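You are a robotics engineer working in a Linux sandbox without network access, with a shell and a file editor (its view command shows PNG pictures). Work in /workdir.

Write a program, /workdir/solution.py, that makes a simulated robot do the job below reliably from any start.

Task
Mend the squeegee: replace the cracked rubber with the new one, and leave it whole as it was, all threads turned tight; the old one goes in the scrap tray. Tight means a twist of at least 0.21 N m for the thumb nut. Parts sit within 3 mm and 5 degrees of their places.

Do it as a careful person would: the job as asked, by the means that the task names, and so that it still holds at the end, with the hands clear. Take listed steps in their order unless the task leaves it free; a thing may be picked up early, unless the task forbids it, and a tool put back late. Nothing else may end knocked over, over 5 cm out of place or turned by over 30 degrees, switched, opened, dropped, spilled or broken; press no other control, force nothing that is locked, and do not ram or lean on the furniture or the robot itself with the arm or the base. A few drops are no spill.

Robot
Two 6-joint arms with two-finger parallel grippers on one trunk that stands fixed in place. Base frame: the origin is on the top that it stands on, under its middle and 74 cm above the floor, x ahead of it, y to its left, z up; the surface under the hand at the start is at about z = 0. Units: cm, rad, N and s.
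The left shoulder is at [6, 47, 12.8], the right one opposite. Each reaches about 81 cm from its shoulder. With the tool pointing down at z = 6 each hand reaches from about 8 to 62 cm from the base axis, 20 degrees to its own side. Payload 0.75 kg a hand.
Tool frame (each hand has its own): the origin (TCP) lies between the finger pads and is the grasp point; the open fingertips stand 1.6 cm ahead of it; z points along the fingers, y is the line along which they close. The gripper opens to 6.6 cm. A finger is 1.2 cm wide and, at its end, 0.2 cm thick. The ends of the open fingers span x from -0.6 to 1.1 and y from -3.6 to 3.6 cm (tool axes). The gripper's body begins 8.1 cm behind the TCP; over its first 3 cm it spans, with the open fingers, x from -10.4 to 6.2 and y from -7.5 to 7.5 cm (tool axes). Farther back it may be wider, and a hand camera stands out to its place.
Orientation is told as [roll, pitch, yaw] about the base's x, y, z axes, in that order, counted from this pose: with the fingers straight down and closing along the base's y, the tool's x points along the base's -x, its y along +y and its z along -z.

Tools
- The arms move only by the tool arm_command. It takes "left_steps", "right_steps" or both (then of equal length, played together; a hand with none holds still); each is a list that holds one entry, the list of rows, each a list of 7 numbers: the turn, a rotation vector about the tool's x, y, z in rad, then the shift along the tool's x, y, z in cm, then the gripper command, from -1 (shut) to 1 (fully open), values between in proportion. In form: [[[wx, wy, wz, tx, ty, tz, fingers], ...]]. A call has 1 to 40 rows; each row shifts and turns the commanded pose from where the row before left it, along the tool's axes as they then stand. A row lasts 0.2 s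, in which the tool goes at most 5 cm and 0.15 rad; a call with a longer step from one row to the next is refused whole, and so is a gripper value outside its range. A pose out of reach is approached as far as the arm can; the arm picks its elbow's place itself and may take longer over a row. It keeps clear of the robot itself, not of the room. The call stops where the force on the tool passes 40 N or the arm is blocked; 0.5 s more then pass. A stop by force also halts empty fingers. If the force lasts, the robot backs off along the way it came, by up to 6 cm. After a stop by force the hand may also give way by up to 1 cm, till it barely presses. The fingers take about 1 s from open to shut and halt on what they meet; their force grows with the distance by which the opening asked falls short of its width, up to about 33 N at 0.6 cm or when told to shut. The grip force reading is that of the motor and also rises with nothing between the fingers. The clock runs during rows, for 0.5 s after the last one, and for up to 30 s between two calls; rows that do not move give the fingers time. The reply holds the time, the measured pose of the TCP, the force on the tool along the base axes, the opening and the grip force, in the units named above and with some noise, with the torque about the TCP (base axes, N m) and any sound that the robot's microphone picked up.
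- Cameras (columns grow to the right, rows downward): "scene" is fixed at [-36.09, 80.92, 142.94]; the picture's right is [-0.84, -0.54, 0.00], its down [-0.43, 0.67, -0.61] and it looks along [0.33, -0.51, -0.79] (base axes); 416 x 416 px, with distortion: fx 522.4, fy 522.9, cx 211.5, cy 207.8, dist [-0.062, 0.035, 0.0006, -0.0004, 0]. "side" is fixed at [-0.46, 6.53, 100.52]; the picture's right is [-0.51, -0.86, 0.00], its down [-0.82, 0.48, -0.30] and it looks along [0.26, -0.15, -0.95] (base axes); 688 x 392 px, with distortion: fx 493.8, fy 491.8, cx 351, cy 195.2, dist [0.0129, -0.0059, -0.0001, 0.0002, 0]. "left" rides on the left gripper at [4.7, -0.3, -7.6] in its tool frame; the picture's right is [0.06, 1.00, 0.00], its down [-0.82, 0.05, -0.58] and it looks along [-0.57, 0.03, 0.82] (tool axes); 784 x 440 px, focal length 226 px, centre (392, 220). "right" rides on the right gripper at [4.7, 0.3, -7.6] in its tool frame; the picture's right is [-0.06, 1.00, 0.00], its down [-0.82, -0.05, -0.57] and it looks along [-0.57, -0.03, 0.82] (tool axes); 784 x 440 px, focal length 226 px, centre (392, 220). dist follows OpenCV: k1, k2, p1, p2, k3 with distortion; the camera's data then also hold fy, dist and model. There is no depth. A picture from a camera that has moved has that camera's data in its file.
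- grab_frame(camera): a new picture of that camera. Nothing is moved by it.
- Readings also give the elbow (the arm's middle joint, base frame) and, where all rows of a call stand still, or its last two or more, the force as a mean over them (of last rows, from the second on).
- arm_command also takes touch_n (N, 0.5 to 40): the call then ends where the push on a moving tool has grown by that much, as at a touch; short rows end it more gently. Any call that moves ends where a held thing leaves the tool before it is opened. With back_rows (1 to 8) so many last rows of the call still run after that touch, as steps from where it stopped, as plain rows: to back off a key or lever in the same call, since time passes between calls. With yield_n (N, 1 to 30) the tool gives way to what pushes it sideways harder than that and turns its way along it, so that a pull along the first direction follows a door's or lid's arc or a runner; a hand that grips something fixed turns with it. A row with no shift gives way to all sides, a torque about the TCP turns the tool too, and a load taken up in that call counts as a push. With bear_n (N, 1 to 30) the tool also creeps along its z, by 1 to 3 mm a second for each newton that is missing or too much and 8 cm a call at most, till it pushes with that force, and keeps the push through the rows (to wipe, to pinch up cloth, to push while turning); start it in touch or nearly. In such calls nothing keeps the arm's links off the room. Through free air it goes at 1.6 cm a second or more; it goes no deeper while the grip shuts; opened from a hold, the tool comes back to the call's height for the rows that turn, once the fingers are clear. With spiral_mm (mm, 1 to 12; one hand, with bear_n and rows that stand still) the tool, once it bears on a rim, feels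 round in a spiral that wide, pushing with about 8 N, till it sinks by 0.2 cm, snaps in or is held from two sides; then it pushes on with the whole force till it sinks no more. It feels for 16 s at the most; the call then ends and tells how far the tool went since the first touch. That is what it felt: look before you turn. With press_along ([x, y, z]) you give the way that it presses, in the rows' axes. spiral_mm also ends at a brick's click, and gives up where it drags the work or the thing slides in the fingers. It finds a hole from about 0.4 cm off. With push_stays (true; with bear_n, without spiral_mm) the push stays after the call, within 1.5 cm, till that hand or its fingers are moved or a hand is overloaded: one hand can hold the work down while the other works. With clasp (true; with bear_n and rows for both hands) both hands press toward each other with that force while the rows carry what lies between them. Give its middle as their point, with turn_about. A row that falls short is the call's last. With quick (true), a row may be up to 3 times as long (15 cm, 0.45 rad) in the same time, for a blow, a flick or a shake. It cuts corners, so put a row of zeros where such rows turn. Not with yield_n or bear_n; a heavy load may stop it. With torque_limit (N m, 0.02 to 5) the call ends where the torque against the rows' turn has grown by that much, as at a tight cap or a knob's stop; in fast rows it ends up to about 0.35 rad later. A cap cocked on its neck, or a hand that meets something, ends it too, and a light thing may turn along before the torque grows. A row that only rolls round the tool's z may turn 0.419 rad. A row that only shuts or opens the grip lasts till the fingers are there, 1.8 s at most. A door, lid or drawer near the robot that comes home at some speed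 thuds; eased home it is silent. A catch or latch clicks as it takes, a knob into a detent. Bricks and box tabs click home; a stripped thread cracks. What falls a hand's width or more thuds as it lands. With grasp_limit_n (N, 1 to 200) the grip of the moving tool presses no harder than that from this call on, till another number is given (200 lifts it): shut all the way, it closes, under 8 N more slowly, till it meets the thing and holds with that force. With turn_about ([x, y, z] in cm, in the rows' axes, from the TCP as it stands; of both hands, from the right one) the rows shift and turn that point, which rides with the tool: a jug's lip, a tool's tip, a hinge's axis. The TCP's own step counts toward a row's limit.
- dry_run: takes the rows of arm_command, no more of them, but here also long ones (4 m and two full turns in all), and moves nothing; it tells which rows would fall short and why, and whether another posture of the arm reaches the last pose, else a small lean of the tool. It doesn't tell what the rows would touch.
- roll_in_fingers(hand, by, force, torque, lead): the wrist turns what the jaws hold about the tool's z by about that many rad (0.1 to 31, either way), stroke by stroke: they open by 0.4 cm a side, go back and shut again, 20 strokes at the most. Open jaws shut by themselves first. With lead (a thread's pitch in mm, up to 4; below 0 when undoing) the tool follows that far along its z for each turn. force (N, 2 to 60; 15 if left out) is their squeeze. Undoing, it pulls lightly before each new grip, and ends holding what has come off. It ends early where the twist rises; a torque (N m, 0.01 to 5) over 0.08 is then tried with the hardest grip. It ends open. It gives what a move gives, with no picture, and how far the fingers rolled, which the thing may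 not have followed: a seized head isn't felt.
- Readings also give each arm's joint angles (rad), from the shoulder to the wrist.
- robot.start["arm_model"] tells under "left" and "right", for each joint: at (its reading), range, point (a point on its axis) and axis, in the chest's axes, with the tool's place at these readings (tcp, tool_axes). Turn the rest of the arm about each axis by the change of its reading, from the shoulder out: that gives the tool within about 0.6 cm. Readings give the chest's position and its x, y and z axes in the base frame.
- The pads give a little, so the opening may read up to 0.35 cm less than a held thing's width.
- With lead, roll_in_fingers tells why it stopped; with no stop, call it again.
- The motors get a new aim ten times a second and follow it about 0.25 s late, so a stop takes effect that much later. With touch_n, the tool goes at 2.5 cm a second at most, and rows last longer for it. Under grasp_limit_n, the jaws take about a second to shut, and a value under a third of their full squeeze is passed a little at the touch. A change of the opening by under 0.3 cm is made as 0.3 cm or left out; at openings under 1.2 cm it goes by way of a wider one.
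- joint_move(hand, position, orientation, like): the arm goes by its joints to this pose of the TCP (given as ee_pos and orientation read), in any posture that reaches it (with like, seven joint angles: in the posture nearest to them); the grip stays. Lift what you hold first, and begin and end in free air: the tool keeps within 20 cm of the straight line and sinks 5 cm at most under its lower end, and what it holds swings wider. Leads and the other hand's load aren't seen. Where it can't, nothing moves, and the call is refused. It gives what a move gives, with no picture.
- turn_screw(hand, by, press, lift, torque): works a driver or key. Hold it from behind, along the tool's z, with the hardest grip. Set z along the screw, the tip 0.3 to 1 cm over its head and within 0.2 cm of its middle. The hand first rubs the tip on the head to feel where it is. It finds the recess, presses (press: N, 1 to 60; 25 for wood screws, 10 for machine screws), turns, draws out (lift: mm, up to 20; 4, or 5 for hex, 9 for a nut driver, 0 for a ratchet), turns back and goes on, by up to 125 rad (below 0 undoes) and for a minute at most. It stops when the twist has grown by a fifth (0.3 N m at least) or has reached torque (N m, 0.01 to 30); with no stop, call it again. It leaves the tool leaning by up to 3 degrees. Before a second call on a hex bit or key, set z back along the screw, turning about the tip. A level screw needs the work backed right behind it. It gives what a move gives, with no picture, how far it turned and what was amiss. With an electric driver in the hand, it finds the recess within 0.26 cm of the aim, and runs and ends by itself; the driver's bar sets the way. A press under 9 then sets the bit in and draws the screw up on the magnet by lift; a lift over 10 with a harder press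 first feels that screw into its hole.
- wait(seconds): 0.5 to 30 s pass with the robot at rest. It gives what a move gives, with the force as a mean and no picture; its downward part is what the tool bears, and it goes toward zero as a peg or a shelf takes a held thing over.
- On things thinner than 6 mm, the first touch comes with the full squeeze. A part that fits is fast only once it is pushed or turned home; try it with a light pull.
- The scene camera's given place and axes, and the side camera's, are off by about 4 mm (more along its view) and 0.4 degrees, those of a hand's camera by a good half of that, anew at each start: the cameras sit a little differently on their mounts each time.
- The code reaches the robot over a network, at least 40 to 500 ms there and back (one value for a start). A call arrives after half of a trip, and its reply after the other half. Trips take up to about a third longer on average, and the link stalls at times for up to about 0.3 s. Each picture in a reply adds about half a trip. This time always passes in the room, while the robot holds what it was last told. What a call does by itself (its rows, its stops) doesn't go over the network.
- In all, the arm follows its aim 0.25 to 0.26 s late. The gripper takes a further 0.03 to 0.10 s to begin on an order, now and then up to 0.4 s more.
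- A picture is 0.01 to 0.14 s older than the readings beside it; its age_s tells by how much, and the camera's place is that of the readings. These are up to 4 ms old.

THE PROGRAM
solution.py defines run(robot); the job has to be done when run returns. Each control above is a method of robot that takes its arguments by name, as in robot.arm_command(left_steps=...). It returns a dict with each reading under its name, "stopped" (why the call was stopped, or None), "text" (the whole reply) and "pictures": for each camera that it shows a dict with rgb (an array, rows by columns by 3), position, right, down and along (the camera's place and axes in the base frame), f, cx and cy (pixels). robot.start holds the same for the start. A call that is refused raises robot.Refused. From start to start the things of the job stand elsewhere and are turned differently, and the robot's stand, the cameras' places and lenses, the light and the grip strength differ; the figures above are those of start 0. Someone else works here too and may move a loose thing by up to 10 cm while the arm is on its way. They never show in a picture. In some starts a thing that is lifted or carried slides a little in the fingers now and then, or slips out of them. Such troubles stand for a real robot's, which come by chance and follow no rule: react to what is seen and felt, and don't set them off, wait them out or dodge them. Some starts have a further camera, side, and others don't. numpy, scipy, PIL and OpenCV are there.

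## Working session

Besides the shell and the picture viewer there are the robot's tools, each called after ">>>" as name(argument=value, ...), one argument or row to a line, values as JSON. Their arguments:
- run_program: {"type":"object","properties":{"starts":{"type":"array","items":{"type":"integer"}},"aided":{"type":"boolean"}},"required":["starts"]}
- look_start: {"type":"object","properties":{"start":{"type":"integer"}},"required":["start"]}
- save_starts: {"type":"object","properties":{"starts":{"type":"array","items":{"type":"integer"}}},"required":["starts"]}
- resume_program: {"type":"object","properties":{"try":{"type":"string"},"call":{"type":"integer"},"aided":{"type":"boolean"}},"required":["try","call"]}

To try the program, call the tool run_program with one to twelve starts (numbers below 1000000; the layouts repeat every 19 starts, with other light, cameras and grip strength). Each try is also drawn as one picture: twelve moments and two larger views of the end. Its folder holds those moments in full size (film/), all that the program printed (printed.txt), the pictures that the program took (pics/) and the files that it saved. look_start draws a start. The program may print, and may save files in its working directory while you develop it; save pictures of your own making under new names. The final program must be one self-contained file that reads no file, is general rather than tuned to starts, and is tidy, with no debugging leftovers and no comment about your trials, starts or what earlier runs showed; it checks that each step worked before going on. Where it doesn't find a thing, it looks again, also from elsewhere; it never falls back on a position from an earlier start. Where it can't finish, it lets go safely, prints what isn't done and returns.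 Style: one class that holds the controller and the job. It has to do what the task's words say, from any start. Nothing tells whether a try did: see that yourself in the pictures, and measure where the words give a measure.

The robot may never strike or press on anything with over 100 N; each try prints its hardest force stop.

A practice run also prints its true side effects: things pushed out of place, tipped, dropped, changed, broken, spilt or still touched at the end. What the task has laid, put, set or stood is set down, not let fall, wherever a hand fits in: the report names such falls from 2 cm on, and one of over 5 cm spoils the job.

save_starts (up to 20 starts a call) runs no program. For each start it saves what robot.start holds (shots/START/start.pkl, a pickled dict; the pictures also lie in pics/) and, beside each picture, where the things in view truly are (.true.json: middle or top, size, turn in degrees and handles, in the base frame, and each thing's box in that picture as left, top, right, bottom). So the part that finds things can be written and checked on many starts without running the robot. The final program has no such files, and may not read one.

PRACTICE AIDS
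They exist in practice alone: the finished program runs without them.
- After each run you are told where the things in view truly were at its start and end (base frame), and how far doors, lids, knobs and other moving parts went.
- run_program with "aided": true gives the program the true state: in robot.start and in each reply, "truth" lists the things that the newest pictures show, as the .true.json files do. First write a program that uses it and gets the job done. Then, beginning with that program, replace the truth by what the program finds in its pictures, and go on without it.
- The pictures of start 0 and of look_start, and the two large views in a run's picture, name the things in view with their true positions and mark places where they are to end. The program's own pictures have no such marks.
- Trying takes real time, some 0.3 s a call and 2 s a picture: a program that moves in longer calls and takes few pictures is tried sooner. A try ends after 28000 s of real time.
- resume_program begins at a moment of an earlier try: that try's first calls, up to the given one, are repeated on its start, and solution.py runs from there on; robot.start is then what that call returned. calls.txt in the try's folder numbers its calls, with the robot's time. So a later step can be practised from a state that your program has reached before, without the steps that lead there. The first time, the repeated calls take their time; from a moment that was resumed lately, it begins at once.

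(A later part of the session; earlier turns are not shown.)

```bash
cd /workdir && cat src/d_vision.py
```

```text
# ---------------------------------------------------------------- pictures

# Outline of a finger, y counted from its pad: along the back, across the tip, along the far side.
FINGER = np.array([[1.382, 1.608, -1.5], [0.778, 0.024, 1.723], [-0.207, -0.007, 1.627], [-1.919, 0.474, -3.0]])
KNUCKLE = np.array([[2.80, 0.3, -4.85], [2.80, 9.0, -4.85], [0.0, 9.0, -6.0], [-2.5, 0.5, -4.5]])


def camera_pose(picture):
    axes = np.column_stack([picture["right"], picture["down"], picture["along"]])
    return frame(picture["position"], Rotation.from_matrix(axes).as_matrix())


def project(view, points):
    """Pixels of points given in the camera's frame."""
    x, y = (points[..., :2] / np.maximum(points[..., 2:], 0.05)).transpose(-1, *range(points.ndim - 1))
    k1, k2, p1, p2, k3 = view.dist
    r2 = np.minimum(x * x + y * y, 1.5)
    scale = 1 + r2 * (k1 + r2 * (k2 + r2 * k3))
    return np.stack([view.fx * (x * scale + 2 * p1 * x * y + p2 * (r2 + 2 * x * x)) + view.cx,
                     view.fy * (y * scale + 2 * p2 * x * y + p1 * (r2 + 2 * y * y)) + view.cy], -1)


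def sample(image, pixels):
    """The image at any array of pixels; zero outside it."""
    grid = pixels.reshape(-1, pixels.shape[-2], 2).astype(np.float32)
    values = cv2.remap(image, grid[..., 0], grid[..., 1], cv2.INTER_LINEAR)
    return values.reshape(pixels.shape[:-1] + image.shape[2:])


def make_view(picture, pose):
    """A picture with its lens and, for each paint, how likely each pixel is to show it."""
    rgb = picture["rgb"].astype(np.float32)
    view = Record(rgb=cv2.GaussianBlur(rgb, (0, 0), 0.6), clear=np.ones(rgb.shape[:2], np.float32),
                  fx=picture["f"], fy=picture.get("fy", picture["f"]), cx=picture["cx"] - 0.5, cy=picture["cy"] - 0.5,
                  dist=picture.get("dist", np.zeros(5)), pose=pose)
    logs = np.log(cv2.GaussianBlur(rgb, (0, 0), 0.8) + 8)
    chroma = logs[..., [0, 2]] - logs[..., 1:2]
    top = np.stack(np.meshgrid(np.arange(0.0, 60), np.arange(-50.0, 50), [0.0]), -1)[:, :, 0]
    on_top = project(view, carry(inverse(view.pose), top))
    tints = sample(chroma, on_top)[sample(view.rgb, on_top).mean(-1) > 70]
    tints = tints[np.linalg.norm(tints, axis=-1) < 0.25]
    if len(tints) > 20:
        chroma -= np.median(tints, axis=0)
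    likely = []
    for start, end, width in PAINTS.values():
        start, span = np.float32(start), np.float32(end) - np.float32(start)
        share = np.clip((chroma - start) @ span / (span @ span), 0, 1)
        likely.append(np.exp(-((chroma - start - share[..., None] * span) ** 2).sum(-1) / (2 * width ** 2)))
    view.paint = np.array(likely) / (np.sum(likely, axis=0) + np.float32(0.01))
    view.light = logs.mean(-1)
    return view


def finger_points(points, gap, side):
    return (points + (0, gap / 2, 0)) * (1, side, 1)


def mask_fingers(view, mount, gap):
    """Mark what the hand's own fingers hide."""
    wedge = np.array([FINGER[1] + 2 * (FINGER[0] - FINGER[1]), FINGER[1], FINGER[2], KNUCKLE[3]])
    for side in (1, -1):
        for outline in (wedge, KNUCKLE):
            pixels = project(view, carry(inverse(mount), finger_points(outline, gap, side)))
            cv2.fillPoly(view.clear, [pixels.round().astype(np.int32)], 0.0)
    view.clear[int(view.clear.shape[0] * 0.85):] = 0
    view.clear = cv2.erode(view.clear, np.ones((3, 3), np.uint8))


def peak(strength, score, steps):
    """Per row: the step of best score, refined by the strength round it, and that score."""
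    rows = np.arange(len(score))[:, None]
    best = np.clip(score.argmax(1), 3, len(steps) - 4)[:, None] + np.arange(-3, 4)
    weight = np.maximum(strength[rows, best], 0) ** 2 + 1e-9
    return (weight * steps[best]).sum(1) / weight.sum(1), score.max(1)


def fit_mount(shots, mount):
    """Where the camera really sits on the hand, from the fingers' outlines in (view, gap) shots."""
    spread, offset = np.array([0.25] * 3 + [0.004] * 3), np.zeros(6)
    lines = [(view, finger_points(FINGER[i] + np.linspace(*span)[:, None] * (FINGER[i + 1] - FINGER[i]), gap, side), side)
             for view, gap in shots for side in (1, -1)
             for i, span in enumerate(((0.1, 0.97, 25), (0.2, 0.8, 8), (0.03, 0.9, 25)))]

    def pixels(step):
        back = inverse(frame(mount[:3, 3] + step[:3], mount[:3, :3] @ twist(step)[:3, :3]))
        return [project(view, carry(back, points)) for view, points, _ in lines]

    for reach in (24, 16, 8, 4, 3):
        steps, targets, normals, good = np.arange(-reach, reach + 0.1, 0.5), [], [], []
        for (view, _, side), at in zip(lines, pixels(offset)):
            normal = unit(at[-1] - at[0])[::-1] * (-side, side)
            bright = sample(view.rgb, at[:, None] + steps[:, None] * normal).mean(-1)
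            rise = np.gradient(bright, axis=1)
            shift, score = peak(rise, rise / (bright + 20) * (bright < 170), steps)
            targets.append(at + shift[:, None] * normal)
            normals.append(np.broadcast_to(normal, at.shape))
            good.append(score > 0.04)
        targets, normals, good = map(np.concatenate, (targets, normals, good))

        def misses(step):
            return ((targets - np.concatenate(pixels(step))) * normals).sum(1)

        for scale in (reach / 2, reach / 4, reach / 8, reach / 8):
            miss = misses(offset)
            slope = np.column_stack([(miss - misses(offset + 1e-5 * axis)) / 1e-5 for axis in np.eye(6)])
            weight = good / (1 + (miss / scale) ** 2) ** 2 / 0.4 ** 2
            offset = offset + np.linalg.solve(slope.T @ (slope * weight[:, None]) + np.diag(spread ** -2),
                                              slope.T @ (weight * miss) - offset / spread ** 2)
    return frame(mount[:3, 3] + offset[:3], mount[:3, :3] @ twist(offset)[:3, :3]), np.mean(good & (abs(miss) < 0.8))


# ---------------------------------------------------------------- fitting shapes to a picture

def lineage(bodies, name):
    return [] if name is None else [name] + lineage(bodies, bodies[name].parent)


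def placed(bodies, name):
    """A body's pose in the base frame."""
    body = bodies[name]
    return body.pose if body.parent is None else placed(bodies, body.parent) @ body.pose


def cast(seen, rays):
    """Depth and paint of the first solid on each ray from the camera; the bare top counts as grey."""
    depth, paint = np.full(len(rays), np.inf), np.zeros(len(rays), int)
    for solids, pose in seen:
        origin, local = inverse(pose)[:3, 3], rays @ pose[:3, :3]
        for solid in solids:
            rate = local @ solid.normals.T
            reach = (solid.offsets - solid.normals @ origin) / np.where(abs(rate) < 1e-9, 1e-9, rate)
            enter, leave = np.where(rate < 0, reach, 0).max(1), np.where(rate >= 0, reach, np.inf).min(1)
            hit = (enter < leave) & (enter < depth)
            depth[hit], paint[hit] = enter[hit], PAINT_NAMES.index(solid.paint)
    return depth, paint


def outline(view, bodies):
    """The edge samples that the camera should see, in its frame, with the paints inside and outside."""
    back = inverse(placed(bodies, "camera"))
    poses = {name: back @ placed(bodies, name) for name, body in bodies.items() if body.shape}
    tables = []
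    for name, pose in poses.items():
        edges = bodies[name].shape.edges
        point = carry(pose, edges["point"])
        along, face, other = (edges[key] @ pose[:3, :3].T for key in ("along", "face", "other"))
        facing, flank, lip = (face * point).sum(1), ~edges["face"].any(1), edges["kind"] != OUTLINE
        out = unit(np.cross(along, point))
        out *= np.where(flank | ((out * np.where(lip[:, None], other, face + other)).sum(1) > 0), 1, -1)[:, None]
        keep = np.where(lip, facing < 0, flank | (facing * (other * point).sum(1) < 0)) & (point[:, 2] > 2)
        tables.append((np.full(keep.sum(), name), (point + out * edges["radius"][:, None])[keep], along[keep],
                       out[keep], edges["paint"][keep], edges["kind"][keep], edges["lengthwise"][keep]))
    owner, point, along, out, inside, kind, lengthwise = (np.concatenate(column) for column in zip(*tables))
    pixel = project(view, point)
    normal = unit(project(view, point + 0.01 * along) - pixel)[:, ::-1] * (1, -1)
    normal *= np.sign(((project(view, point + 0.01 * out) - pixel) * normal).sum(1))[:, None]
    solids, step = [(bodies[name].shape.solids, pose) for name, pose in poses.items()], out * point[:, 2:] / view.fx
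    distance = np.linalg.norm(point, axis=1)
    near, inner = cast(solids, unit(point - 1.5 * step))
    far, outside = cast(solids, unit(point + 1.5 * step))
    keep = (np.minimum(near, far) > distance - np.where(kind == OUTLINE, 0.9, 0.4)) & (inner == inside)
    keep &= (kind != OUTLINE) | (outside != inside)
    keep &= sample(view.clear, pixel[:, None] + np.array([[-2.5], [0.0], [2.5]]) * normal[:, None]).min(1) > 0.99
    return Record(owner=owner[keep], point=point[keep], pixel=pixel[keep], normal=normal[keep],
                  inside=inside[keep], outside=outside[keep], hole=kind[keep] == HOLE, lengthwise=lengthwise[keep])


def find_edges(view, edges, reach):
    """How far along its normal each expected edge lies in the picture, and how clearly it shows."""
    steps = np.arange(-reach - 3, reach + 3.1, 0.5)
    pixels = edges.pixel[:, None] + steps[:, None] * edges.normal[:, None]
    paints, rows = np.array([sample(paint, pixels) for paint in view.paint]), np.arange(len(pixels))
    kernel = np.float32([[1, 1, 1, 1, 0, 0, 0, -1, -1, -1, -1]]) / 4
    colours = sample(view.rgb, pixels)
    darker, fading, falling = (cv2.filter2D(profile, -1, kernel, borderType=cv2.BORDER_REPLICATE) for profile in
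                               (np.log(colours + 8), paints[edges.inside, rows], paints[edges.outside, rows]))
    within = np.roll(paints[edges.inside, rows], 4, axis=1)
    change = np.where((edges.inside == edges.outside)[:, None], np.minimum(2 * abs(darker).max(-1), 0.7) * within,
                      (fading - falling) / 2)
    change = np.where(edges.hole[:, None], np.maximum(np.minimum(1.5 * darker.mean(-1), 1), fading), change)
    strength = np.linalg.norm(np.gradient(colours, axis=1), axis=-1)
    clear = cv2.erode(sample(view.clear, pixels), np.ones((1, 7), np.uint8)) > 0.99
    score = change * strength / (strength + 8) * clear * (abs(steps) <= reach) * (1 - 0.4 * (steps / reach) ** 2)
    return peak(strength, score, steps)


def fit_scene(view, bodies, free, doubt, guesses):
    """Move the free bodies, whose joint covariance is `doubt`, till their outlines meet the picture's edges.

    Some may start from a guess. Gives the bodies, their steps, the covariance left and the edge samples.
    """
    before, stiffness = bodies, np.linalg.inv(doubt)
    bodies = {name: Record(**{**vars(body), "pose": guesses.get(name, body.pose)}) for name, body in before.items()}

    def steps():
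        return np.concatenate([untwist(inverse(before[name].pose) @ bodies[name].pose) for name in free])

    for reach in (16, 12, 8, 5, 3, 2, 2)[0 if guesses else 1:]:
        edges = outline(view, bodies)
        if len(edges.point) == 0:
            return None
        shift, score = find_edges(view, edges, reach)
        pull = np.column_stack([((project(view, edges.point + 1e-4 * axis) - edges.pixel) * edges.normal).sum(1) / 1e-4
                                for axis in np.eye(3)])
        back, slopes = inverse(placed(bodies, "camera")), []
        for name in free:
            pose = back @ placed(bodies, name)
            riders = [owner for owner in bodies if name in lineage(bodies, owner)]
            sign = np.isin(edges.owner, riders).astype(float) - ("camera" in riders)
            lever = np.cross(edges.point - pose[:3, 3], pull)
            slopes.append(sign[:, None] * np.c_[pull @ pose[:3, :3], lever @ pose[:3, :3]])
        slope = np.hstack(slopes)
        trust, step = np.clip(score * 3 - 0.2, 0, 1) / 0.7 ** 2, np.zeros(len(doubt))
        for scale in np.geomspace(reach, max(0.8, reach / 4), 5):
            weight = trust / (1 + ((shift - slope @ step) / scale) ** 2) ** 2 / max(1.0, scale) ** 2
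            firmness = slope.T @ (slope * weight[:, None]) + stiffness
            step = np.linalg.solve(firmness, slope.T @ (weight * shift) - stiffness @ steps())
        for name, part in zip(free, step.reshape(-1, 6)):
            bodies[name].pose = bodies[name].pose @ twist(part)
    edges.met = (trust > 0.3) & (abs(shift - slope @ step) < 1.2)
    return Record(bodies=bodies, steps=steps(), doubt=np.linalg.inv(firmness), edges=edges)


def agreement(fit, name):
    """The share of a part's expected edges that were met: the lesser of those along it and those across it."""
    if fit is None:
        return 0.0
    own = fit.edges.owner == name
    groups = [fit.edges.met[own & (fit.edges.lengthwise == way)] for way in (True, False)]
    return min([group.mean() for group in groups if len(group) >= 10], default=0.0)


# ---------------------------------------------------------------- searching the top

CELL = 0.5
CELLS = np.stack(np.meshgrid(np.arange(-15, 80, CELL), np.arange(-75, 75, CELL), indexing="ij"), -1)


def from_above(view, paint, height, cells):
    """Evidence for (+) or against (-) a paint at that height over each of these cells of the top."""
    local = carry(inverse(view.pose), np.dstack([cells, np.full(cells.shape[:2], height)]))
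    pixels = project(view, local)
    shown = sample(view.clear * (view.light > 3.5), pixels) * (local[..., 2] > 0.3 * np.linalg.norm(local, axis=-1))
    return (shown * (2 * sample(view.paint[PAINT_NAMES.index(paint)], pixels) - 1)).astype(np.float32)


def search(view, patches, allowed, period=2 * np.pi):
    """The flat pose, in an allowed cell, at which the patches (paint, height, x0, x1, y0, y1) best explain the view.

    Also gives its score, 1 at best. A patch counts for its paint inside it and against that paint round it.
    """
    half = int((np.abs([patch[2:] for patch in patches]).max() * 1.35 + 2) / CELL)
    x, y = np.meshgrid(*[np.arange(-half, half + 1) * CELL] * 2, indexing="ij")
    window = tuple(slice(max(used.min() - half, 0), used.max() + half + 1) for used in np.nonzero(allowed))
    cells, allowed = CELLS[window], allowed[window]
    maps = [from_above(view, *patch[:2], cells) for patch in patches]
    best = (None, -np.inf)
    for yaw in np.arange(0, period, np.pi / 45):
        u, v = x * np.cos(yaw) + y * np.sin(yaw), y * np.cos(yaw) - x * np.sin(yaw)
        score, area = 0.0, 0.0
        for evidence, (_, _, x0, x1, y0, y1) in zip(maps, patches):
            outside = np.maximum(np.maximum(x0 - u, u - x1), np.maximum(y0 - v, v - y1))
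            inner = np.clip(0.5 - outside / CELL, 0, 1).astype(np.float32)
            border = ((outside > 0.6) & (outside < 2.0)).astype(np.float32)
            score = (score + cv2.filter2D(np.where(evidence > 0, evidence, 0.5 * evidence), -1, inner)
                     - cv2.filter2D(np.maximum(evidence, 0), -1, border))
            area += inner.sum()
        score = np.where(allowed, score / area, -np.inf)
        cell = np.unravel_index(score.argmax(), score.shape)
        if score[cell] > best[1]:
            best = (flat(*cells[cell], yaw=yaw), score[cell])
    return best


def box_distance(points, box):
    """How far points lie outside the box (x0, x1, y0, y1), seen from above."""
    outside = np.maximum(np.subtract(box[::2], points[..., :2]), points[..., :2] - box[1::2])
    return np.linalg.norm(np.maximum(outside, 0), axis=-1)
```

```bash
cd /workdir && cat src/e_job.py; cat tmp/dbg.py; cat tmp/mk.sh
```

```text
# ---------------------------------------------------------------- the controller and the job

HANDS = {"left": -1, "right": 1}
SHAPES = make_shapes()
FULL_GAP, TIP = 6.6, 1.65
PLAY = np.array([0.003, 0.019, 0.010, 0.004, 0.0055, 0.005])  # lag of each joint behind its aim, from friction

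# Standard deviations. An arm's error is six joint offsets, a shift of its foot and a small pose at the tool.
ARM_ERROR = np.r_[[0.04] * 6, 0.8, 0.8, 0.4, [0.0] * 6]
ARM_DRIFT = np.r_[[0.0007] * 6, [0.01] * 3]
ARM_REST = np.r_[[0.05] * 3, [0.003] * 3]
LYING = np.array([1.0, 1.0, 0.005, 0.001, 0.001, 0.08])
SEATED = np.array([0.06, 0.06, 0.02, 0.003, 0.003, 0.01])
THREADED = np.array([0.01, 0.01, 0.2, 0.002, 0.002, 0.002])
GRIPPED = np.array([0.3, 0.15, 0.3, 0.06, 0.06, 0.03])

SEATS = {"old": flat(0, -RUBBER_HOLE_Y, PLATE_TOP), "new": flat(0, -RUBBER_HOLE_Y, PLATE_TOP),
         "strip": flat(0, 0, PLATE_TOP + RUBBER_THICK),
         "nut0": flat(-STUD_X, 0, PLATE_TOP + RUBBER_THICK + STRIP_THICK),
         "nut1": flat(STUD_X, 0, PLATE_TOP + RUBBER_THICK + STRIP_THICK)}
SQUEEGEE_PATCHES = [("red", 1.8, -9, 9, -4.15, -1.25), ("brown", 2.2, -9, 9, 1.25, 8.0)]


class Trouble(Exception):
    """A step didn't work out."""


def downward(position, yaw):
    return flat(*position, yaw) @ frame(rotation=POINTING_DOWN)


class Mender:
    def __init__(self, robot):
        self.robot, start = robot, robot.start
        chest = frame(start["chest position"], np.array(start["chest axes"]).T)
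        self.bodies, self.arms, self.slots, size = {}, {}, {}, 0
        for name, length in [(hand, len(ARM_ERROR)) for hand in HANDS] + [(part, 6) for part in SHAPES]:
            self.slots[name], size = slice(size, size + length), size + length
        self.doubt = np.zeros((size, size))
        for name, side in HANDS.items():
            chain = make_chain(start["arm_model"][name], chest)
            self.arms[name] = Record(name=name, side=side, chain=chain, error=np.zeros(len(ARM_ERROR)), grip=1.0,
                                     aim=chain.at, play=PLAY, lag_doubt=np.array([np.diag([p, p / 3]) ** 2 for p in PLAY]),
                                     mount=inverse(chain.tool) @ camera_pose(start["pictures"][name]))
            self.bodies[name] = Record(shape=None, pose=chain.tool, parent=None)
            self.forget(self.slots[name], ARM_ERROR)
        self.read(start)

    # ------------------------------------------------------------ what is known

    def forget(self, slot, spread):
        self.doubt[slot, :], self.doubt[:, slot] = 0.0, 0.0
        self.doubt[slot, slot] = np.diag(np.square(spread))

    def assume(self, name, parent, pose, spread):
        """Note a part at this pose on its parent: a hand, the handle, or None for the top."""
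        self.bodies[name] = Record(shape=SHAPES[name], pose=pose, parent=parent, spread=spread)
        self.forget(self.slots[name], spread)

    def where(self, name):
        return placed(self.bodies, name)

    def read(self, reply):
        """Take in a reply's readings; the finely read position sharpens the coarsely read joint angles."""
        for name, arm in self.arms.items():
            angles = np.array(reply[name + "_joint angles"])[JOINTS]
            pose, slope = forward(arm.chain, angles)
            arm.angles = angles + np.linalg.pinv(slope[:3]) @ carry(inverse(pose), reply[name + "_ee_pos"])
            arm.gap = reply[name + "_finger_gap"]
            self.bodies[name].pose = self.tool_at(arm, arm.angles)
        return reply

    @staticmethod
    def tool_at(arm, angles):
        return frame(arm.error[6:9]) @ forward(arm.chain, angles + arm.error[:6])[0] @ twist(arm.error[9:])

    @staticmethod
    def angles_for(arm, pose, guess=None):
        """Joint readings that put the tool truly at this pose, or None if it is out of reach."""
        if guess is None:
            bearing = np.arctan2(*(pose[:3, 3] - arm.chain.points[0])[1::-1])
            roll = wrap(bearing - yaw_of(pose) - np.pi)
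            guess = np.array([arm.side * bearing, 0.2, 1.6, 0.0, 1.4, arm.side * roll])
        angles, short = solve(arm.chain, frame(-arm.error[6:9]) @ pose @ inverse(twist(arm.error[9:])), guess)
        angles = angles - arm.error[:6]
        inside = (angles > arm.chain.range[:, 0] + 0.04) & (angles < arm.chain.range[:, 1] - 0.04)
        return angles if short < 0.01 and inside.all() else None

    # ------------------------------------------------------------ moving

    def play_rows(self, arm, rows, aim, **options):
        """Play rows (turn, shift) that lead the arm's aim to these angles. Gives why it was stopped, or None."""
        rows = [[*map(float, row), arm.grip] for row in rows]
        for first in range(0, len(rows), 40):
            reply = self.read(self.robot.arm_command(**{arm.name + "_steps": [rows[first:first + 40]]}, **options))
            if reply["stopped"]:
                self.lose_aim(arm)
                return reply["stopped"]
        arm.aim = aim
        return None

    def send(self, arm, aims, **options):
        """Lead the arm's aim through these joint angles."""
        poses, rows = [forward(arm.chain, angles)[0] for angles in [arm.aim, *aims]], []
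        for before, after in zip(poses, poses[1:]):
            whole = untwist(inverse(before) @ after)
            count = int(max(np.linalg.norm(whole[:3]) / 4.9, np.linalg.norm(whole[3:]) / 0.148)) + 1
            rows += [np.r_[whole[3:], whole[:3] @ twist(whole * i / count)[:3, :3]] / count for i in range(count)]
        return self.play_rows(arm, rows, aims[-1], **options)

    def roll(self, arm, angle, pace=0.41, **options):
        """Roll the wrist by an angle; above zero is clockwise as seen from above."""
        count = int(abs(angle) / pace) + 1
        aim = arm.aim + np.r_[np.zeros(5), arm.side * angle]
        return self.play_rows(arm, [(0, 0, angle / count, 0, 0, 0)] * count, aim, **options)

    @staticmethod
    def lose_aim(arm):
        arm.aim = arm.angles
        arm.lag_doubt[:, 0, :], arm.lag_doubt[:, :, 0] = 0.0, 0.0
        arm.lag_doubt[:, 0, 0] = arm.play ** 2

    def move(self, arm, pose, pace=4.0, **options):
        """Go straight to a pose, each joint's aim running ahead by its friction lag and easing off at the end."""
        goal, here = self.angles_for(arm, pose), self.where(arm.name)
        if goal is None:
            raise Trouble(f"a place is out of the {arm.name} arm's reach")
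        count = int(max(np.linalg.norm(pose[:3, 3] - here[:3, 3]) / pace, abs(goal - arm.angles).max() / 0.14)) + 1
        path = [arm.angles]
        for share in np.arange(1, count) / count:
            between = arm.angles + share * (goal - arm.angles)
            straight = frame(here[:3, 3] + share * (pose[:3, 3] - here[:3, 3]), self.tool_at(arm, between)[:3, :3])
            angles = self.angles_for(arm, straight, between)
            path.append(between if angles is None else angles)
        path = np.array(path + [goal])
        changes = np.diff(path, axis=0)
        ways = np.sign(changes) * (abs(changes) * count > 3e-4)
        aims = [path[0] + ways[0] * arm.play, *(path[1:] + ways * arm.play)]
        stopped = self.send(arm, aims + aims[-1:] * 2 + [goal], **options)
        if not stopped:
            self.learn_lag(arm, goal, ways[-1], changes[-1])
        return stopped

    @staticmethod
    def learn_lag(arm, goal, ways, speeds):
        """Update each joint's aim and lag from how far it ended from its goal."""
        arm.lag_doubt += np.diag([1.0, 0.5]) * ((0.02 * PLAY + 0.03 * abs(speeds)) ** 2)[:, None, None]
        lens = np.c_[abs(ways), -ways]
        shared = np.einsum("jab,jb->ja", arm.lag_doubt, lens)
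        gain = shared / ((shared * lens).sum(1) + (0.0006 + 0.05 * abs(speeds)) ** 2)[:, None]
        change = gain * (arm.angles - goal)[:, None]
        arm.lag_doubt -= gain[:, :, None] * shared[:, None, :]
        arm.aim, arm.play = goal + change[:, 0], np.clip(arm.play + change[:, 1], 0.3 * PLAY, 2 * PLAY)

    def reach(self, arm, pose, within=0.05, pace=4.0):
        """Move till the tool is that near to the pose."""
        for _ in range(5):
            stopped = self.move(arm, pose, pace)
            if stopped:
                raise Trouble(f"the {arm.name} arm was stopped ({stopped})")
            miss = untwist(inverse(pose) @ self.where(arm.name))
            if np.linalg.norm(miss * [1, 1, 0.5, 5, 5, 5]) < within:
                break

    def set_gap(self, arm, gap, **options):
        arm.grip = float(np.clip(2 * gap / FULL_GAP - 1, -1, 1))
        self.send(arm, [arm.aim] * 3, **options)

    # ------------------------------------------------------------ looking

    def view_from(self, arm):
        picture = self.robot.grab_frame(camera=arm.name)["pictures"][arm.name]
        view = make_view(picture, self.where(arm.name) @ arm.mount)
        mask_fingers(view, arm.mount, arm.gap)
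        return view

    def match(self, arm, view, reaches=(12, 8, 5, 3, 2, 2)):
        """Fit the hand and all parts to one of its views, without taking the result over yet."""
        parts = [name for name, body in self.bodies.items() if body.shape]
        own = self.slots[arm.name]
        arm.error[9:] = 0.0
        self.forget(slice(own.start + 9, own.stop), ARM_REST)
        self.doubt[own, own] += np.diag(np.r_[ARM_DRIFT, np.zeros(6)] ** 2)
        self.bodies[arm.name].pose = tool = self.tool_at(arm, arm.angles)
        lens = np.zeros((6 + 6 * len(parts), len(self.doubt)))
        lens[:6, own] = np.c_[forward(arm.chain, arm.angles + arm.error[:6])[1], np.r_[tool[:3, :3].T, np.zeros((3, 3))], np.eye(6)]
        for i, name in enumerate(parts, 1):
            slot, body = self.slots[name], self.bodies[name]
            lens[6 * i:6 * i + 6, slot] = np.eye(6)
            if body.parent is None:
                self.doubt[slot, slot] += np.diag((0.12 * body.spread) ** 2)
            else:
                self.forget(slot, body.spread)
        camera = Record(shape=None, pose=arm.mount, parent=arm.name)
        fit = fit_scene(view, {**self.bodies, "camera": camera}, [arm.name] + parts, lens @ self.doubt @ lens.T, reaches)
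        fit.lens, fit.parts = lens, parts
        return fit

    def accept(self, arm, fit):
        """Take a fit over: a Kalman update of both arms' errors and of the parts' poses."""
        prior = fit.lens @ self.doubt @ fit.lens.T
        gain = np.linalg.solve(prior, fit.lens @ self.doubt).T
        change = gain @ fit.steps
        self.doubt -= gain @ (prior - fit.doubt) @ gain.T
        self.doubt = (self.doubt + self.doubt.T) / 2
        for name, each in self.arms.items():
            each.error += change[self.slots[name]]
            self.bodies[name].pose = self.tool_at(each, each.angles)
        arm.error[9:] += untwist(inverse(self.where(arm.name)) @ fit.bodies[arm.name].pose)
        for name in [arm.name] + fit.parts:
            self.bodies[name].pose = fit.bodies[name].pose

import pickle, time
np.set_printoptions(precision=3, suppress=True, linewidth=200)
LOG = []
def log(*a):
    with open('log.txt', 'a') as f: print(*a, file=f)
def draw(view,fit,S=2):
    im=cv2.resize(np.clip(view.rgb,0,255).astype(np.uint8)[...,::-1],None,fx=S,fy=S,interpolation=cv2.INTER_CUBIC)
    m=cv2.resize(view.clear,None,fx=S,fy=S)<.5
    im[m]=im[m]*np.array([1,.7,.7])
    e=getattr(fit,'edges',None)
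    if e is not None:
        for i,p in enumerate(e.pixel):
            cv2.circle(im,(int((p[0]+.5)*S*16-8),int((p[1]+.5)*S*16-8)),16,(255,255,0) if e.met[i] else (255,0,255),-1,cv2.LINE_AA,4)
    return im
class Spy:
    def __init__(s, robot):
        s.robot=robot; s.start=robot.start; s.Refused=robot.Refused; s.n=0; s.last=robot.start; s.pic=None; s.truth=None
    def __getattr__(s, name):
        f=getattr(s.robot,name)
        def call(**k):
            s.n+=1
            r=f(**k)
            if name=='grab_frame':
                s.pic=r['pictures'][k['camera']]; s.truth=r.get('truth'); log(f'#{s.n} grab',k['camera']); return r
            if name=='dry_run': return r
            s.last=r
            h='left' if ('left_steps' in k or k.get('hand')=='left') else 'right'
            o={a:b for a,b in k.items() if not a.endswith('_steps')}
            extra=[l for l in r['text'].split('\n') if not l.startswith(('time','left','right','chest'))]
            log(f'#{s.n} t={r["time"]} {name} {h}',len(k[h+'_steps'][0]) if h+'_steps' in k else '',o,'pos',r[h+'_ee_pos'],'q6',r[h+'_joint angles'][6],'F',r[h+'_contact_force'],'T',r[h+'_ft_torque'],'gap',r[h+'_finger_gap'],r[h+'_gripper_force'],'STOP' if r['stopped'] else '',r['stopped'] or '',extra)
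            return r
        return call
def short(P):
    return np.r_[P[:3,3],np.degrees(Rotation.from_matrix(P[:3,:3]).as_euler('xyz'))].round(2).tolist()
class Debug(Mender):
    count=0
    def match(s,arm,view,*a,**k):
        state=pickle.dumps((s.bodies,s.arms,s.doubt))
        fit=super().match(arm,view,*a,**k)
        Debug.count+=1
        cv2.imwrite(f'fit{Debug.count:03d}.jpg',draw(view,fit),[cv2.IMWRITE_JPEG_QUALITY,88])
        pickle.dump((arm.name,s.robot.pic,state,a,k),open(f'fit{Debug.count:03d}.pkl','wb'))
        log(f'   fit{Debug.count:03d}',{str(n):f'{fit.met[n]}/{fit.expected[n]}' for n in fit.expected},'toolstep',fit.steps[:6])
        for n in fit.parts:
            if fit.expected[n]: log('       ',n,fit.bodies[n].parent,short(fit.bodies[n].pose))
        return fit
    def move(s,arm,pose,*a,**k):
        r=super().move(arm,pose,*a,**k)
        m=untwist(inverse(pose)@s.where(arm.name))
        log('     move to',pose[:3,3].round(2),'miss',(m[:3]*10).round(2),'mm',(m[3:]*1e3).round(1),'play',(arm.play*1e3).round(1))
        return r
    def tell(s,*names):
        for t in s.robot.truth or []:
            if any(n in t['name'] for n in names): log('   TRUE',t['name'],t.get('centre'),t.get('yaw'),t.get('tilt'),t.get('foot_top_z'))
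    def save(s,tag=''):
        pickle.dump({k:v for k,v in vars(s).items() if k!='robot'},open(f'state{s.robot.n:03d}{tag}.pkl','wb')); log('SAVED',s.robot.n,tag)
    @classmethod
    def load(cls,robot,path):
        s=cls.__new__(cls); vars(s).update(pickle.load(open(path,'rb'))); s.robot=robot
        for n,b in s.bodies.items():
            if b.shape: b.shape=SHAPES[n]
        return s
#!/bin/bash
cd /workdir; cat src/*.py "$@" > solution.py; python -c "import ast;ast.parse(open('solution.py').read())"
```

```bash
cd /workdir && cat tmp/x9.py; echo ------; cat tmp/x7.py; echo -----; cat tmp/lib.py; echo ----; cat tmp/t10.py; echo ---; cat tmp/refit.py; cat tmp/mont.py; ls runs runs/013*
```

```text
class Exp(Debug):
    def look(s,arm,*a):
        v=s.view_from(arm); f=s.match(arm,v,*a); s.accept(arm,f); s.tell('nut','strip'); return f
    def prepare(s):
        st=s.robot.start
        for n,arm in s.arms.items():
            arm.mount,q=fit_mount([(make_view(st['pictures'][n],camera_pose(st['pictures'][n])),arm.gap)],arm.mount); log('mount',n,q)
        T={t['name']:t for t in st['truth']}; t=T['clamp strip']
        s.assume('handle',None,flat(*t['centre'][:2],0,np.radians(t['yaw'])),LYING*[.1,.1,1,1,1,.1])
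        for n in ('old','strip','nut0','nut1'): s.assume(n,'handle',SEATS[n],THREADED if 'nut' in n else SEATED)
        L,R=s.arms['left'],s.arms['right']
        s.move(L,downward((20,62,26),0.5)); s.move(R,downward((20,-62,26),-0.5))
        H=s.where('handle'); yaw=np.pi
        s.move(R,downward((25,-25,22),yaw_of(H)+np.pi/2))
        s.move(R,downward(H[:3,3]+(3,0,16),yaw_of(H)+np.pi/2))
        v=s.view_from(R); P,sc=search([v],SQUEEGEE_PATCHES,H,6,0.3); log('search',sc,short(P))
        s.assume('handle',None,P,LYING)
        s.accept(R,s.match(R,v,(16,12,8,5,3,2,2)))
        return R,yaw
    def yaw_for_roll(s,arm,p,roll):
        return np.arctan2(*(p-arm.chain.points[0])[1::-1])-roll
    def press(s,arm,depth):
        goal=s.angles_for(arm,frame((0,0,-depth))@s.where(arm.name),arm.angles)
        d=goal-arm.angles
        s.send(arm,[goal+np.sign(d)*arm.play*(abs(d)>.1*abs(d).max())]*3)
def run(robot):
    s=Exp(Spy(robot))
    R,yaw=s.prepare()
    s.set_gap(R,3.8)
    def grab(n,roll):
        y0=s.yaw_for_roll(R,s.where(n)[:3,3],roll)
        s.reach(R,downward(s.where(n)[:3,3]+(0,0,2.2),y0),0.15); s.look(R)
        s.reach(R,downward(s.where(n)[:3,3]+(0,0,2.2),y0),0.1)
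        s.set_gap(R,0,grasp_limit_n=200)
    def steps(n,d,stop=9):
        for i in range(n):
            aim=R.aim+np.r_[np.zeros(5),d]
            s.send(R,[aim]*2); log('   lag',(R.aim-R.angles)[5].round(3))
            done=abs(s.robot.last['right_ft_torque'][2])>stop
            if i%3==2 or done: s.robot.grab_frame(camera='scene'); s.tell('nut')
            if done: break
    def let_go():
        s.send(R,[R.angles]*2); s.set_gap(R,3.8); s.look(R)
    y0=s.yaw_for_roll(R,s.where('nut1')[:3,3],-1.0)
    for z in (7,4.5):
        s.reach(R,downward(s.where('nut1')[:3,3]+(0,0,z),y0),0.15); s.look(R)
    grab('nut1',-1.0); log('NO PRESS'); steps(18,0.05); let_go()
    grab('nut1',-1.0); log('PRESS'); s.press(R,0.9); steps(40,0.05,0.55); let_go()
    s.robot.wait(seconds=1.0)
    grab('nut1',1.0); log('UNDO'); steps(9,-0.05); let_go()
    grab('nut1',1.0); log('UNDO pressed'); s.press(R,0.3); steps(21,-0.05); let_go()
    s.move(R,frame((0,0,3))@s.where('right'))
    y0=s.yaw_for_roll(R,s.where('nut0')[:3,3],0)
    for z in (5,2.2,2.2):
        s.reach(R,downward(s.where('nut0')[:3,3]+(0,0,z),y0),0.15); s.look(R)
    r=s.robot.roll_in_fingers(hand='right',by=3.0,torque=0.3,lead=1.25); s.read(r); s.lose_aim(R)
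    s.robot.grab_frame(camera='scene'); s.tell('nut')
    s.move(R,frame((0,0,5))@s.where('right'))
------

class Exp(Debug):
    def look(s,arm,*a):
        v=s.view_from(arm); f=s.match(arm,v,*a); s.accept(arm,f); s.tell('nut','strip'); return f
    def prepare(s):
        st=s.robot.start
        for n,arm in s.arms.items():
            arm.mount,q=fit_mount([(make_view(st['pictures'][n],camera_pose(st['pictures'][n])),arm.gap)],arm.mount); log('mount',n,q)
        T={t['name']:t for t in st['truth']}; t=T['clamp strip']
        s.assume('handle',None,flat(*t['centre'][:2],0,np.radians(t['yaw'])),LYING*[.1,.1,1,1,1,.1])
        for n in ('old','strip','nut0','nut1'): s.assume(n,'handle',SEATS[n],THREADED if 'nut' in n else SEATED)
        L,R=s.arms['left'],s.arms['right']
        s.move(L,downward((20,62,26),0.5)); s.move(R,downward((20,-62,26),-0.5))
        for c in ('scene','side','left','right'):
            try: s.robot.grab_frame(camera=c)
            except s.robot.Refused as e: log('refused',e)
        H=s.where('handle'); yaw=np.pi
        s.move(R,downward((25,-25,22),yaw_of(H)+np.pi/2))
        s.move(R,downward(H[:3,3]+(3,0,16),yaw_of(H)+np.pi/2))
        v=s.view_from(R); P,sc=search([v],SQUEEGEE_PATCHES,H,6,0.3); log('search',sc,short(P))
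        s.assume('handle',None,P,LYING)
        s.accept(R,s.match(R,v,(16,12,8,5,3,2,2)))
        return R,yaw
    def yaw_for_roll(s,arm,p,roll):
        return np.arctan2(*(p-arm.chain.points[0])[1::-1])-roll
    def press(s,arm,depth):
        goal=s.angles_for(arm,frame((0,0,-depth))@s.where(arm.name),arm.angles)
        d=goal-arm.angles
        s.send(arm,[goal+np.sign(d)*arm.play*(abs(d)>.1*abs(d).max())]*3)
def run(robot):
    s=Exp(Spy(robot))
    R,yaw=s.prepare()
    s.set_gap(R,3.8)
    near=np.linalg.norm(s.where('handle')[:2,3])<21
    if near:
        for n in ('nut0','nut1'):
            p=s.where(n)[:3,3]; y0=s.yaw_for_roll(R,p,0.9*0+0)
            here=forward(R.chain,R.aim)[0]
            for roll in np.arange(-2.8,2.9,0.4):
                g=s.angles_for(R,downward(p+(0,0,2.2),s.yaw_for_roll(R,p,roll)))
                if g is None: log(n,roll,'none'); continue
                w=untwist(inverse(here)@forward(R.chain,g)[0])
                r=robot.dry_run(right_steps=[[[*map(float,w[3:]),*map(float,w[:3]),0.2]]])
                log(n,p,round(roll,1),round(np.degrees(wrap(s.yaw_for_roll(R,p,roll)))),r['text'][:300].replace('\n',' / '))
        return
    y0=s.yaw_for_roll(R,s.where('nut1')[:3,3],-1.0)
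    for z in (7,4.5,2.2):
        s.reach(R,downward(s.where('nut1')[:3,3]+(0,0,z),y0),0.15); s.look(R)
    s.reach(R,downward(s.where('nut1')[:3,3]+(0,0,2.2),y0),0.1)
    s.set_gap(R,0,grasp_limit_n=200)
    s.press(R,0.9)
    for i in range(24):
        aim=R.aim+np.r_[np.zeros(5),0.04]
        s.send(R,[aim]*3); log('   lag',(R.aim-R.angles)[5].round(3))
        if i%2==1: s.robot.grab_frame(camera='scene'); s.tell('nut')
-----
import glob,pickle,sys,json,time
for _f in sorted(glob.glob('/workdir/src/[a-d]_*.py')): exec(compile(open(_f).read(),_f,'exec'))
sys.path.insert(0,'/workdir/tmp')
from mont import mont
np.set_printoptions(precision=3,suppress=True,linewidth=200)
DOWN=np.diag([-1.,1,-1])
def reading(r,h): return frame(r[h+'_ee_pos'],Rotation.from_euler('xyz',r[h+'_orientation']).as_matrix()@DOWN)
def draw(view,fit,S=2,crop=None):
    im=cv2.resize(np.clip(view.rgb,0,255).astype(np.uint8)[...,::-1],None,fx=S,fy=S,interpolation=cv2.INTER_CUBIC)
    m=cv2.resize(view.clear,None,fx=S,fy=S)<.5
    im[m]=im[m]*np.array([1,.7,.7])+np.array([0,0,0])
    e=fit.edges
    for i,p in enumerate(e.pixel):
        ok=getattr(e,'met',np.zeros(len(e.pixel),bool))[i]
        cv2.circle(im,(int((p[0]+.5)*S*16-8),int((p[1]+.5)*S*16-8)),16,(255,255,0) if ok else (255,0,255),-1,cv2.LINE_AA,4)
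    if crop: im=im[crop[1]*S:crop[3]*S,crop[0]*S:crop[2]*S]
    return im
def body(shape,pose,spread,parent=None): return Record(shape=shape,pose=pose,spread=spread,parent=parent)
----
exec(open('/workdir/tmp/lib.py').read())
P={'clamp strip':([("red", 1.8, -9, 9, -4.15, -1.25), ("brown", 2.2, -9, 9, 1.25, 8.0)],2*np.pi),'new rubber':([('green',0.7,-9,9,-2.75,2.75)],np.pi),'scrap':([('blue',1.5,-11.5,11.5,-6,6)],np.pi)}
allowed=(CELLS[...,0]>0)&(CELLS[...,0]<70)&(abs(CELLS[...,1])<60)
for s in range(19):
    d=pickle.load(open(f'shots/{s}/start.pkl','rb')); T={}
    for f in glob.glob(f'shots/{s}/pics/*.true.json'):
        for t in json.load(open(f))['things']: T[t['name']]=t
    out=f'{s:2d}'
    for c in ('scene','side','left','right'):
        pic=d['pictures'][c]; v=make_view(pic,camera_pose(pic))
        if c in('left','right'): mask_fingers(v,inverse(reading(d,c))@v.pose,6.6)
        out+=' |'
        for n,(pa,per) in P.items():
            t0=time.time(); pose,sc=search(v,pa,allowed,per); t=T[n]
            e=np.linalg.norm(pose[:2,3]-t.get('centre',t.get('top'))[:2]); a=np.degrees(wrap(yaw_of(pose)-np.radians(t['yaw']),per))
            out+=f' {sc:.2f}/{e:4.1f}/{abs(a):3.0f}'
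    print(out,round(time.time()-t0,2))
---
import glob,sys
for _f in sorted(glob.glob('/workdir/src/*.py'))+['/workdir/tmp/dbg.py']: exec(compile(open(_f).read(),_f,'exec'))
sys.path.insert(0,'/workdir/tmp')
from mont import mont
def restore(path):
    name,pic,state,a,k=pickle.load(open(path,'rb'))
    s=Mender.__new__(Mender); s.bodies,s.arms,s.doubt=pickle.loads(state)
    s.slots={};size=0
    for n,l in [(h,len(ARM_ERROR)) for h in HANDS]+[(p,6) for p in SHAPES]: s.slots[n]=slice(size,size+l); size+=l
    for n,b in s.bodies.items():
        if b.shape: b.shape=SHAPES[n]
    arm=s.arms[name]
    v=make_view(pic,s.where(name)@arm.mount); mask_fingers(v,arm.mount,arm.gap)
    return s,arm,v,a,k
def report(fit):
    print({str(n):f'{fit.met[n]}/{fit.expected[n]}' for n in fit.expected})
    for n in fit.parts:
        if fit.expected[n]: print('      ',n,fit.bodies[n].parent,short(fit.bodies[n].pose))
if __name__=='__main__':
    ims=[]
    for p in sys.argv[2:]:
        s,arm,v,a,k=restore(f'{sys.argv[1]}/fit{int(p):03d}.pkl')
        fit=s.match(arm,v,*a,**k); report(fit); ims.append(draw(v,fit)[:620,250:1400])
    mont(ims,2 if len(ims)>2 else 1,'/workdir/tmp/m1.png',0.85 if len(ims)>2 else 1)
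import cv2,numpy as np,sys
def mont(files,cols,out,scale=1,labels=None):
    ims=[]
    for i,f in enumerate(files):
        im=cv2.imread(f) if isinstance(f,str) else f.copy()
        if scale!=1: im=cv2.resize(im,None,fx=scale,fy=scale,interpolation=cv2.INTER_AREA if scale<1 else cv2.INTER_CUBIC)
        cv2.putText(im,str(labels[i] if labels else i),(5,20),0,0.6,(0,255,255),2)
        ims.append(im)
    h=max(i.shape[0] for i in ims);w=max(i.shape[1] for i in ims)
    rows=(len(ims)+cols-1)//cols
    M=np.zeros((rows*h,cols*w,3),np.uint8)
    for i,im in enumerate(ims):
        r,c=divmod(i,cols);M[r*h:r*h+im.shape[0],c*w:c*w+im.shape[1]]=im
    cv2.imwrite(out,M)
if __name__=='__main__':
    mont([f'shots/{s}/pics/000_scene.png' for s in range(19)],5,'tmp/m_scene.png')
    mont([f'shots/{s}/pics/000_side.png' for s in range(9)],3,'tmp/m_side1.png')
    mont([f'shots/{s}/pics/000_side.png' for s in range(9,19)],3,'tmp/m_side2.png',labels=list(range(9,19)))
runs:
002_start0
003_start0
003_start12
003_start16
003_start2
003_start5
003_start9
004_start0
004_start12
005_start0
006_start0
006_start12
007_start0
008_start0
009_start0
010_start0
011_start0
011_start12
011_start14
011_start3
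011_start7
011_start9
012_start0
012_start12
012_start13
012_start9
013_start0
013_start12
013_start9

runs/013_start0:
calls.txt
film
film.png
fit001.jpg
fit001.pkl
fit002.jpg
fit002.pkl
fit003.jpg
fit003.pkl
fit004.jpg
fit004.pkl
fit005.jpg
fit005.pkl
fit006.jpg
fit006.pkl
fit007.jpg
fit007.pkl
fit008.jpg
fit008.pkl
fit009.jpg
fit009.pkl
fit010.jpg
fit010.pkl
fit011.jpg
fit011.pkl
fit012.jpg
fit012.pkl
fit013.jpg
fit013.pkl
fit014.jpg
fit014.pkl
log.txt
pics
printed.txt
solution.py

runs/013_start12:
calls.txt
film
film.png
fit001.jpg
fit001.pkl
fit002.jpg
fit002.pkl
fit003.jpg
fit003.pkl
fit004.jpg
fit004.pkl
fit005.jpg
fit005.pkl
fit006.jpg
fit006.pkl
fit007.jpg
fit007.pkl
fit008.jpg
fit008.pkl
fit009.jpg
fit009.pkl
fit010.jpg
fit010.pkl
fit011.jpg
fit011.pkl
fit012.jpg
fit012.pkl
fit013.jpg
fit013.pkl
fit014.jpg
fit014.pkl
log.txt
pics
printed.txt
solution.py

runs/013_start9:
calls.txt
film
film.png
fit001.jpg
fit001.pkl
fit002.jpg
fit002.pkl
fit003.jpg
fit003.pkl
fit004.jpg
fit004.pkl
fit005.jpg
fit005.pkl
fit006.jpg
fit006.pkl
fit007.jpg
fit007.pkl
fit008.jpg
fit008.pkl
fit009.jpg
fit009.pkl
fit010.jpg
fit010.pkl
fit011.jpg
fit011.pkl
fit012.jpg
fit012.pkl
fit013.jpg
fit013.pkl
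fit014.jpg
fit014.pkl
log.txt
pics
printed.txt
solution.py
```

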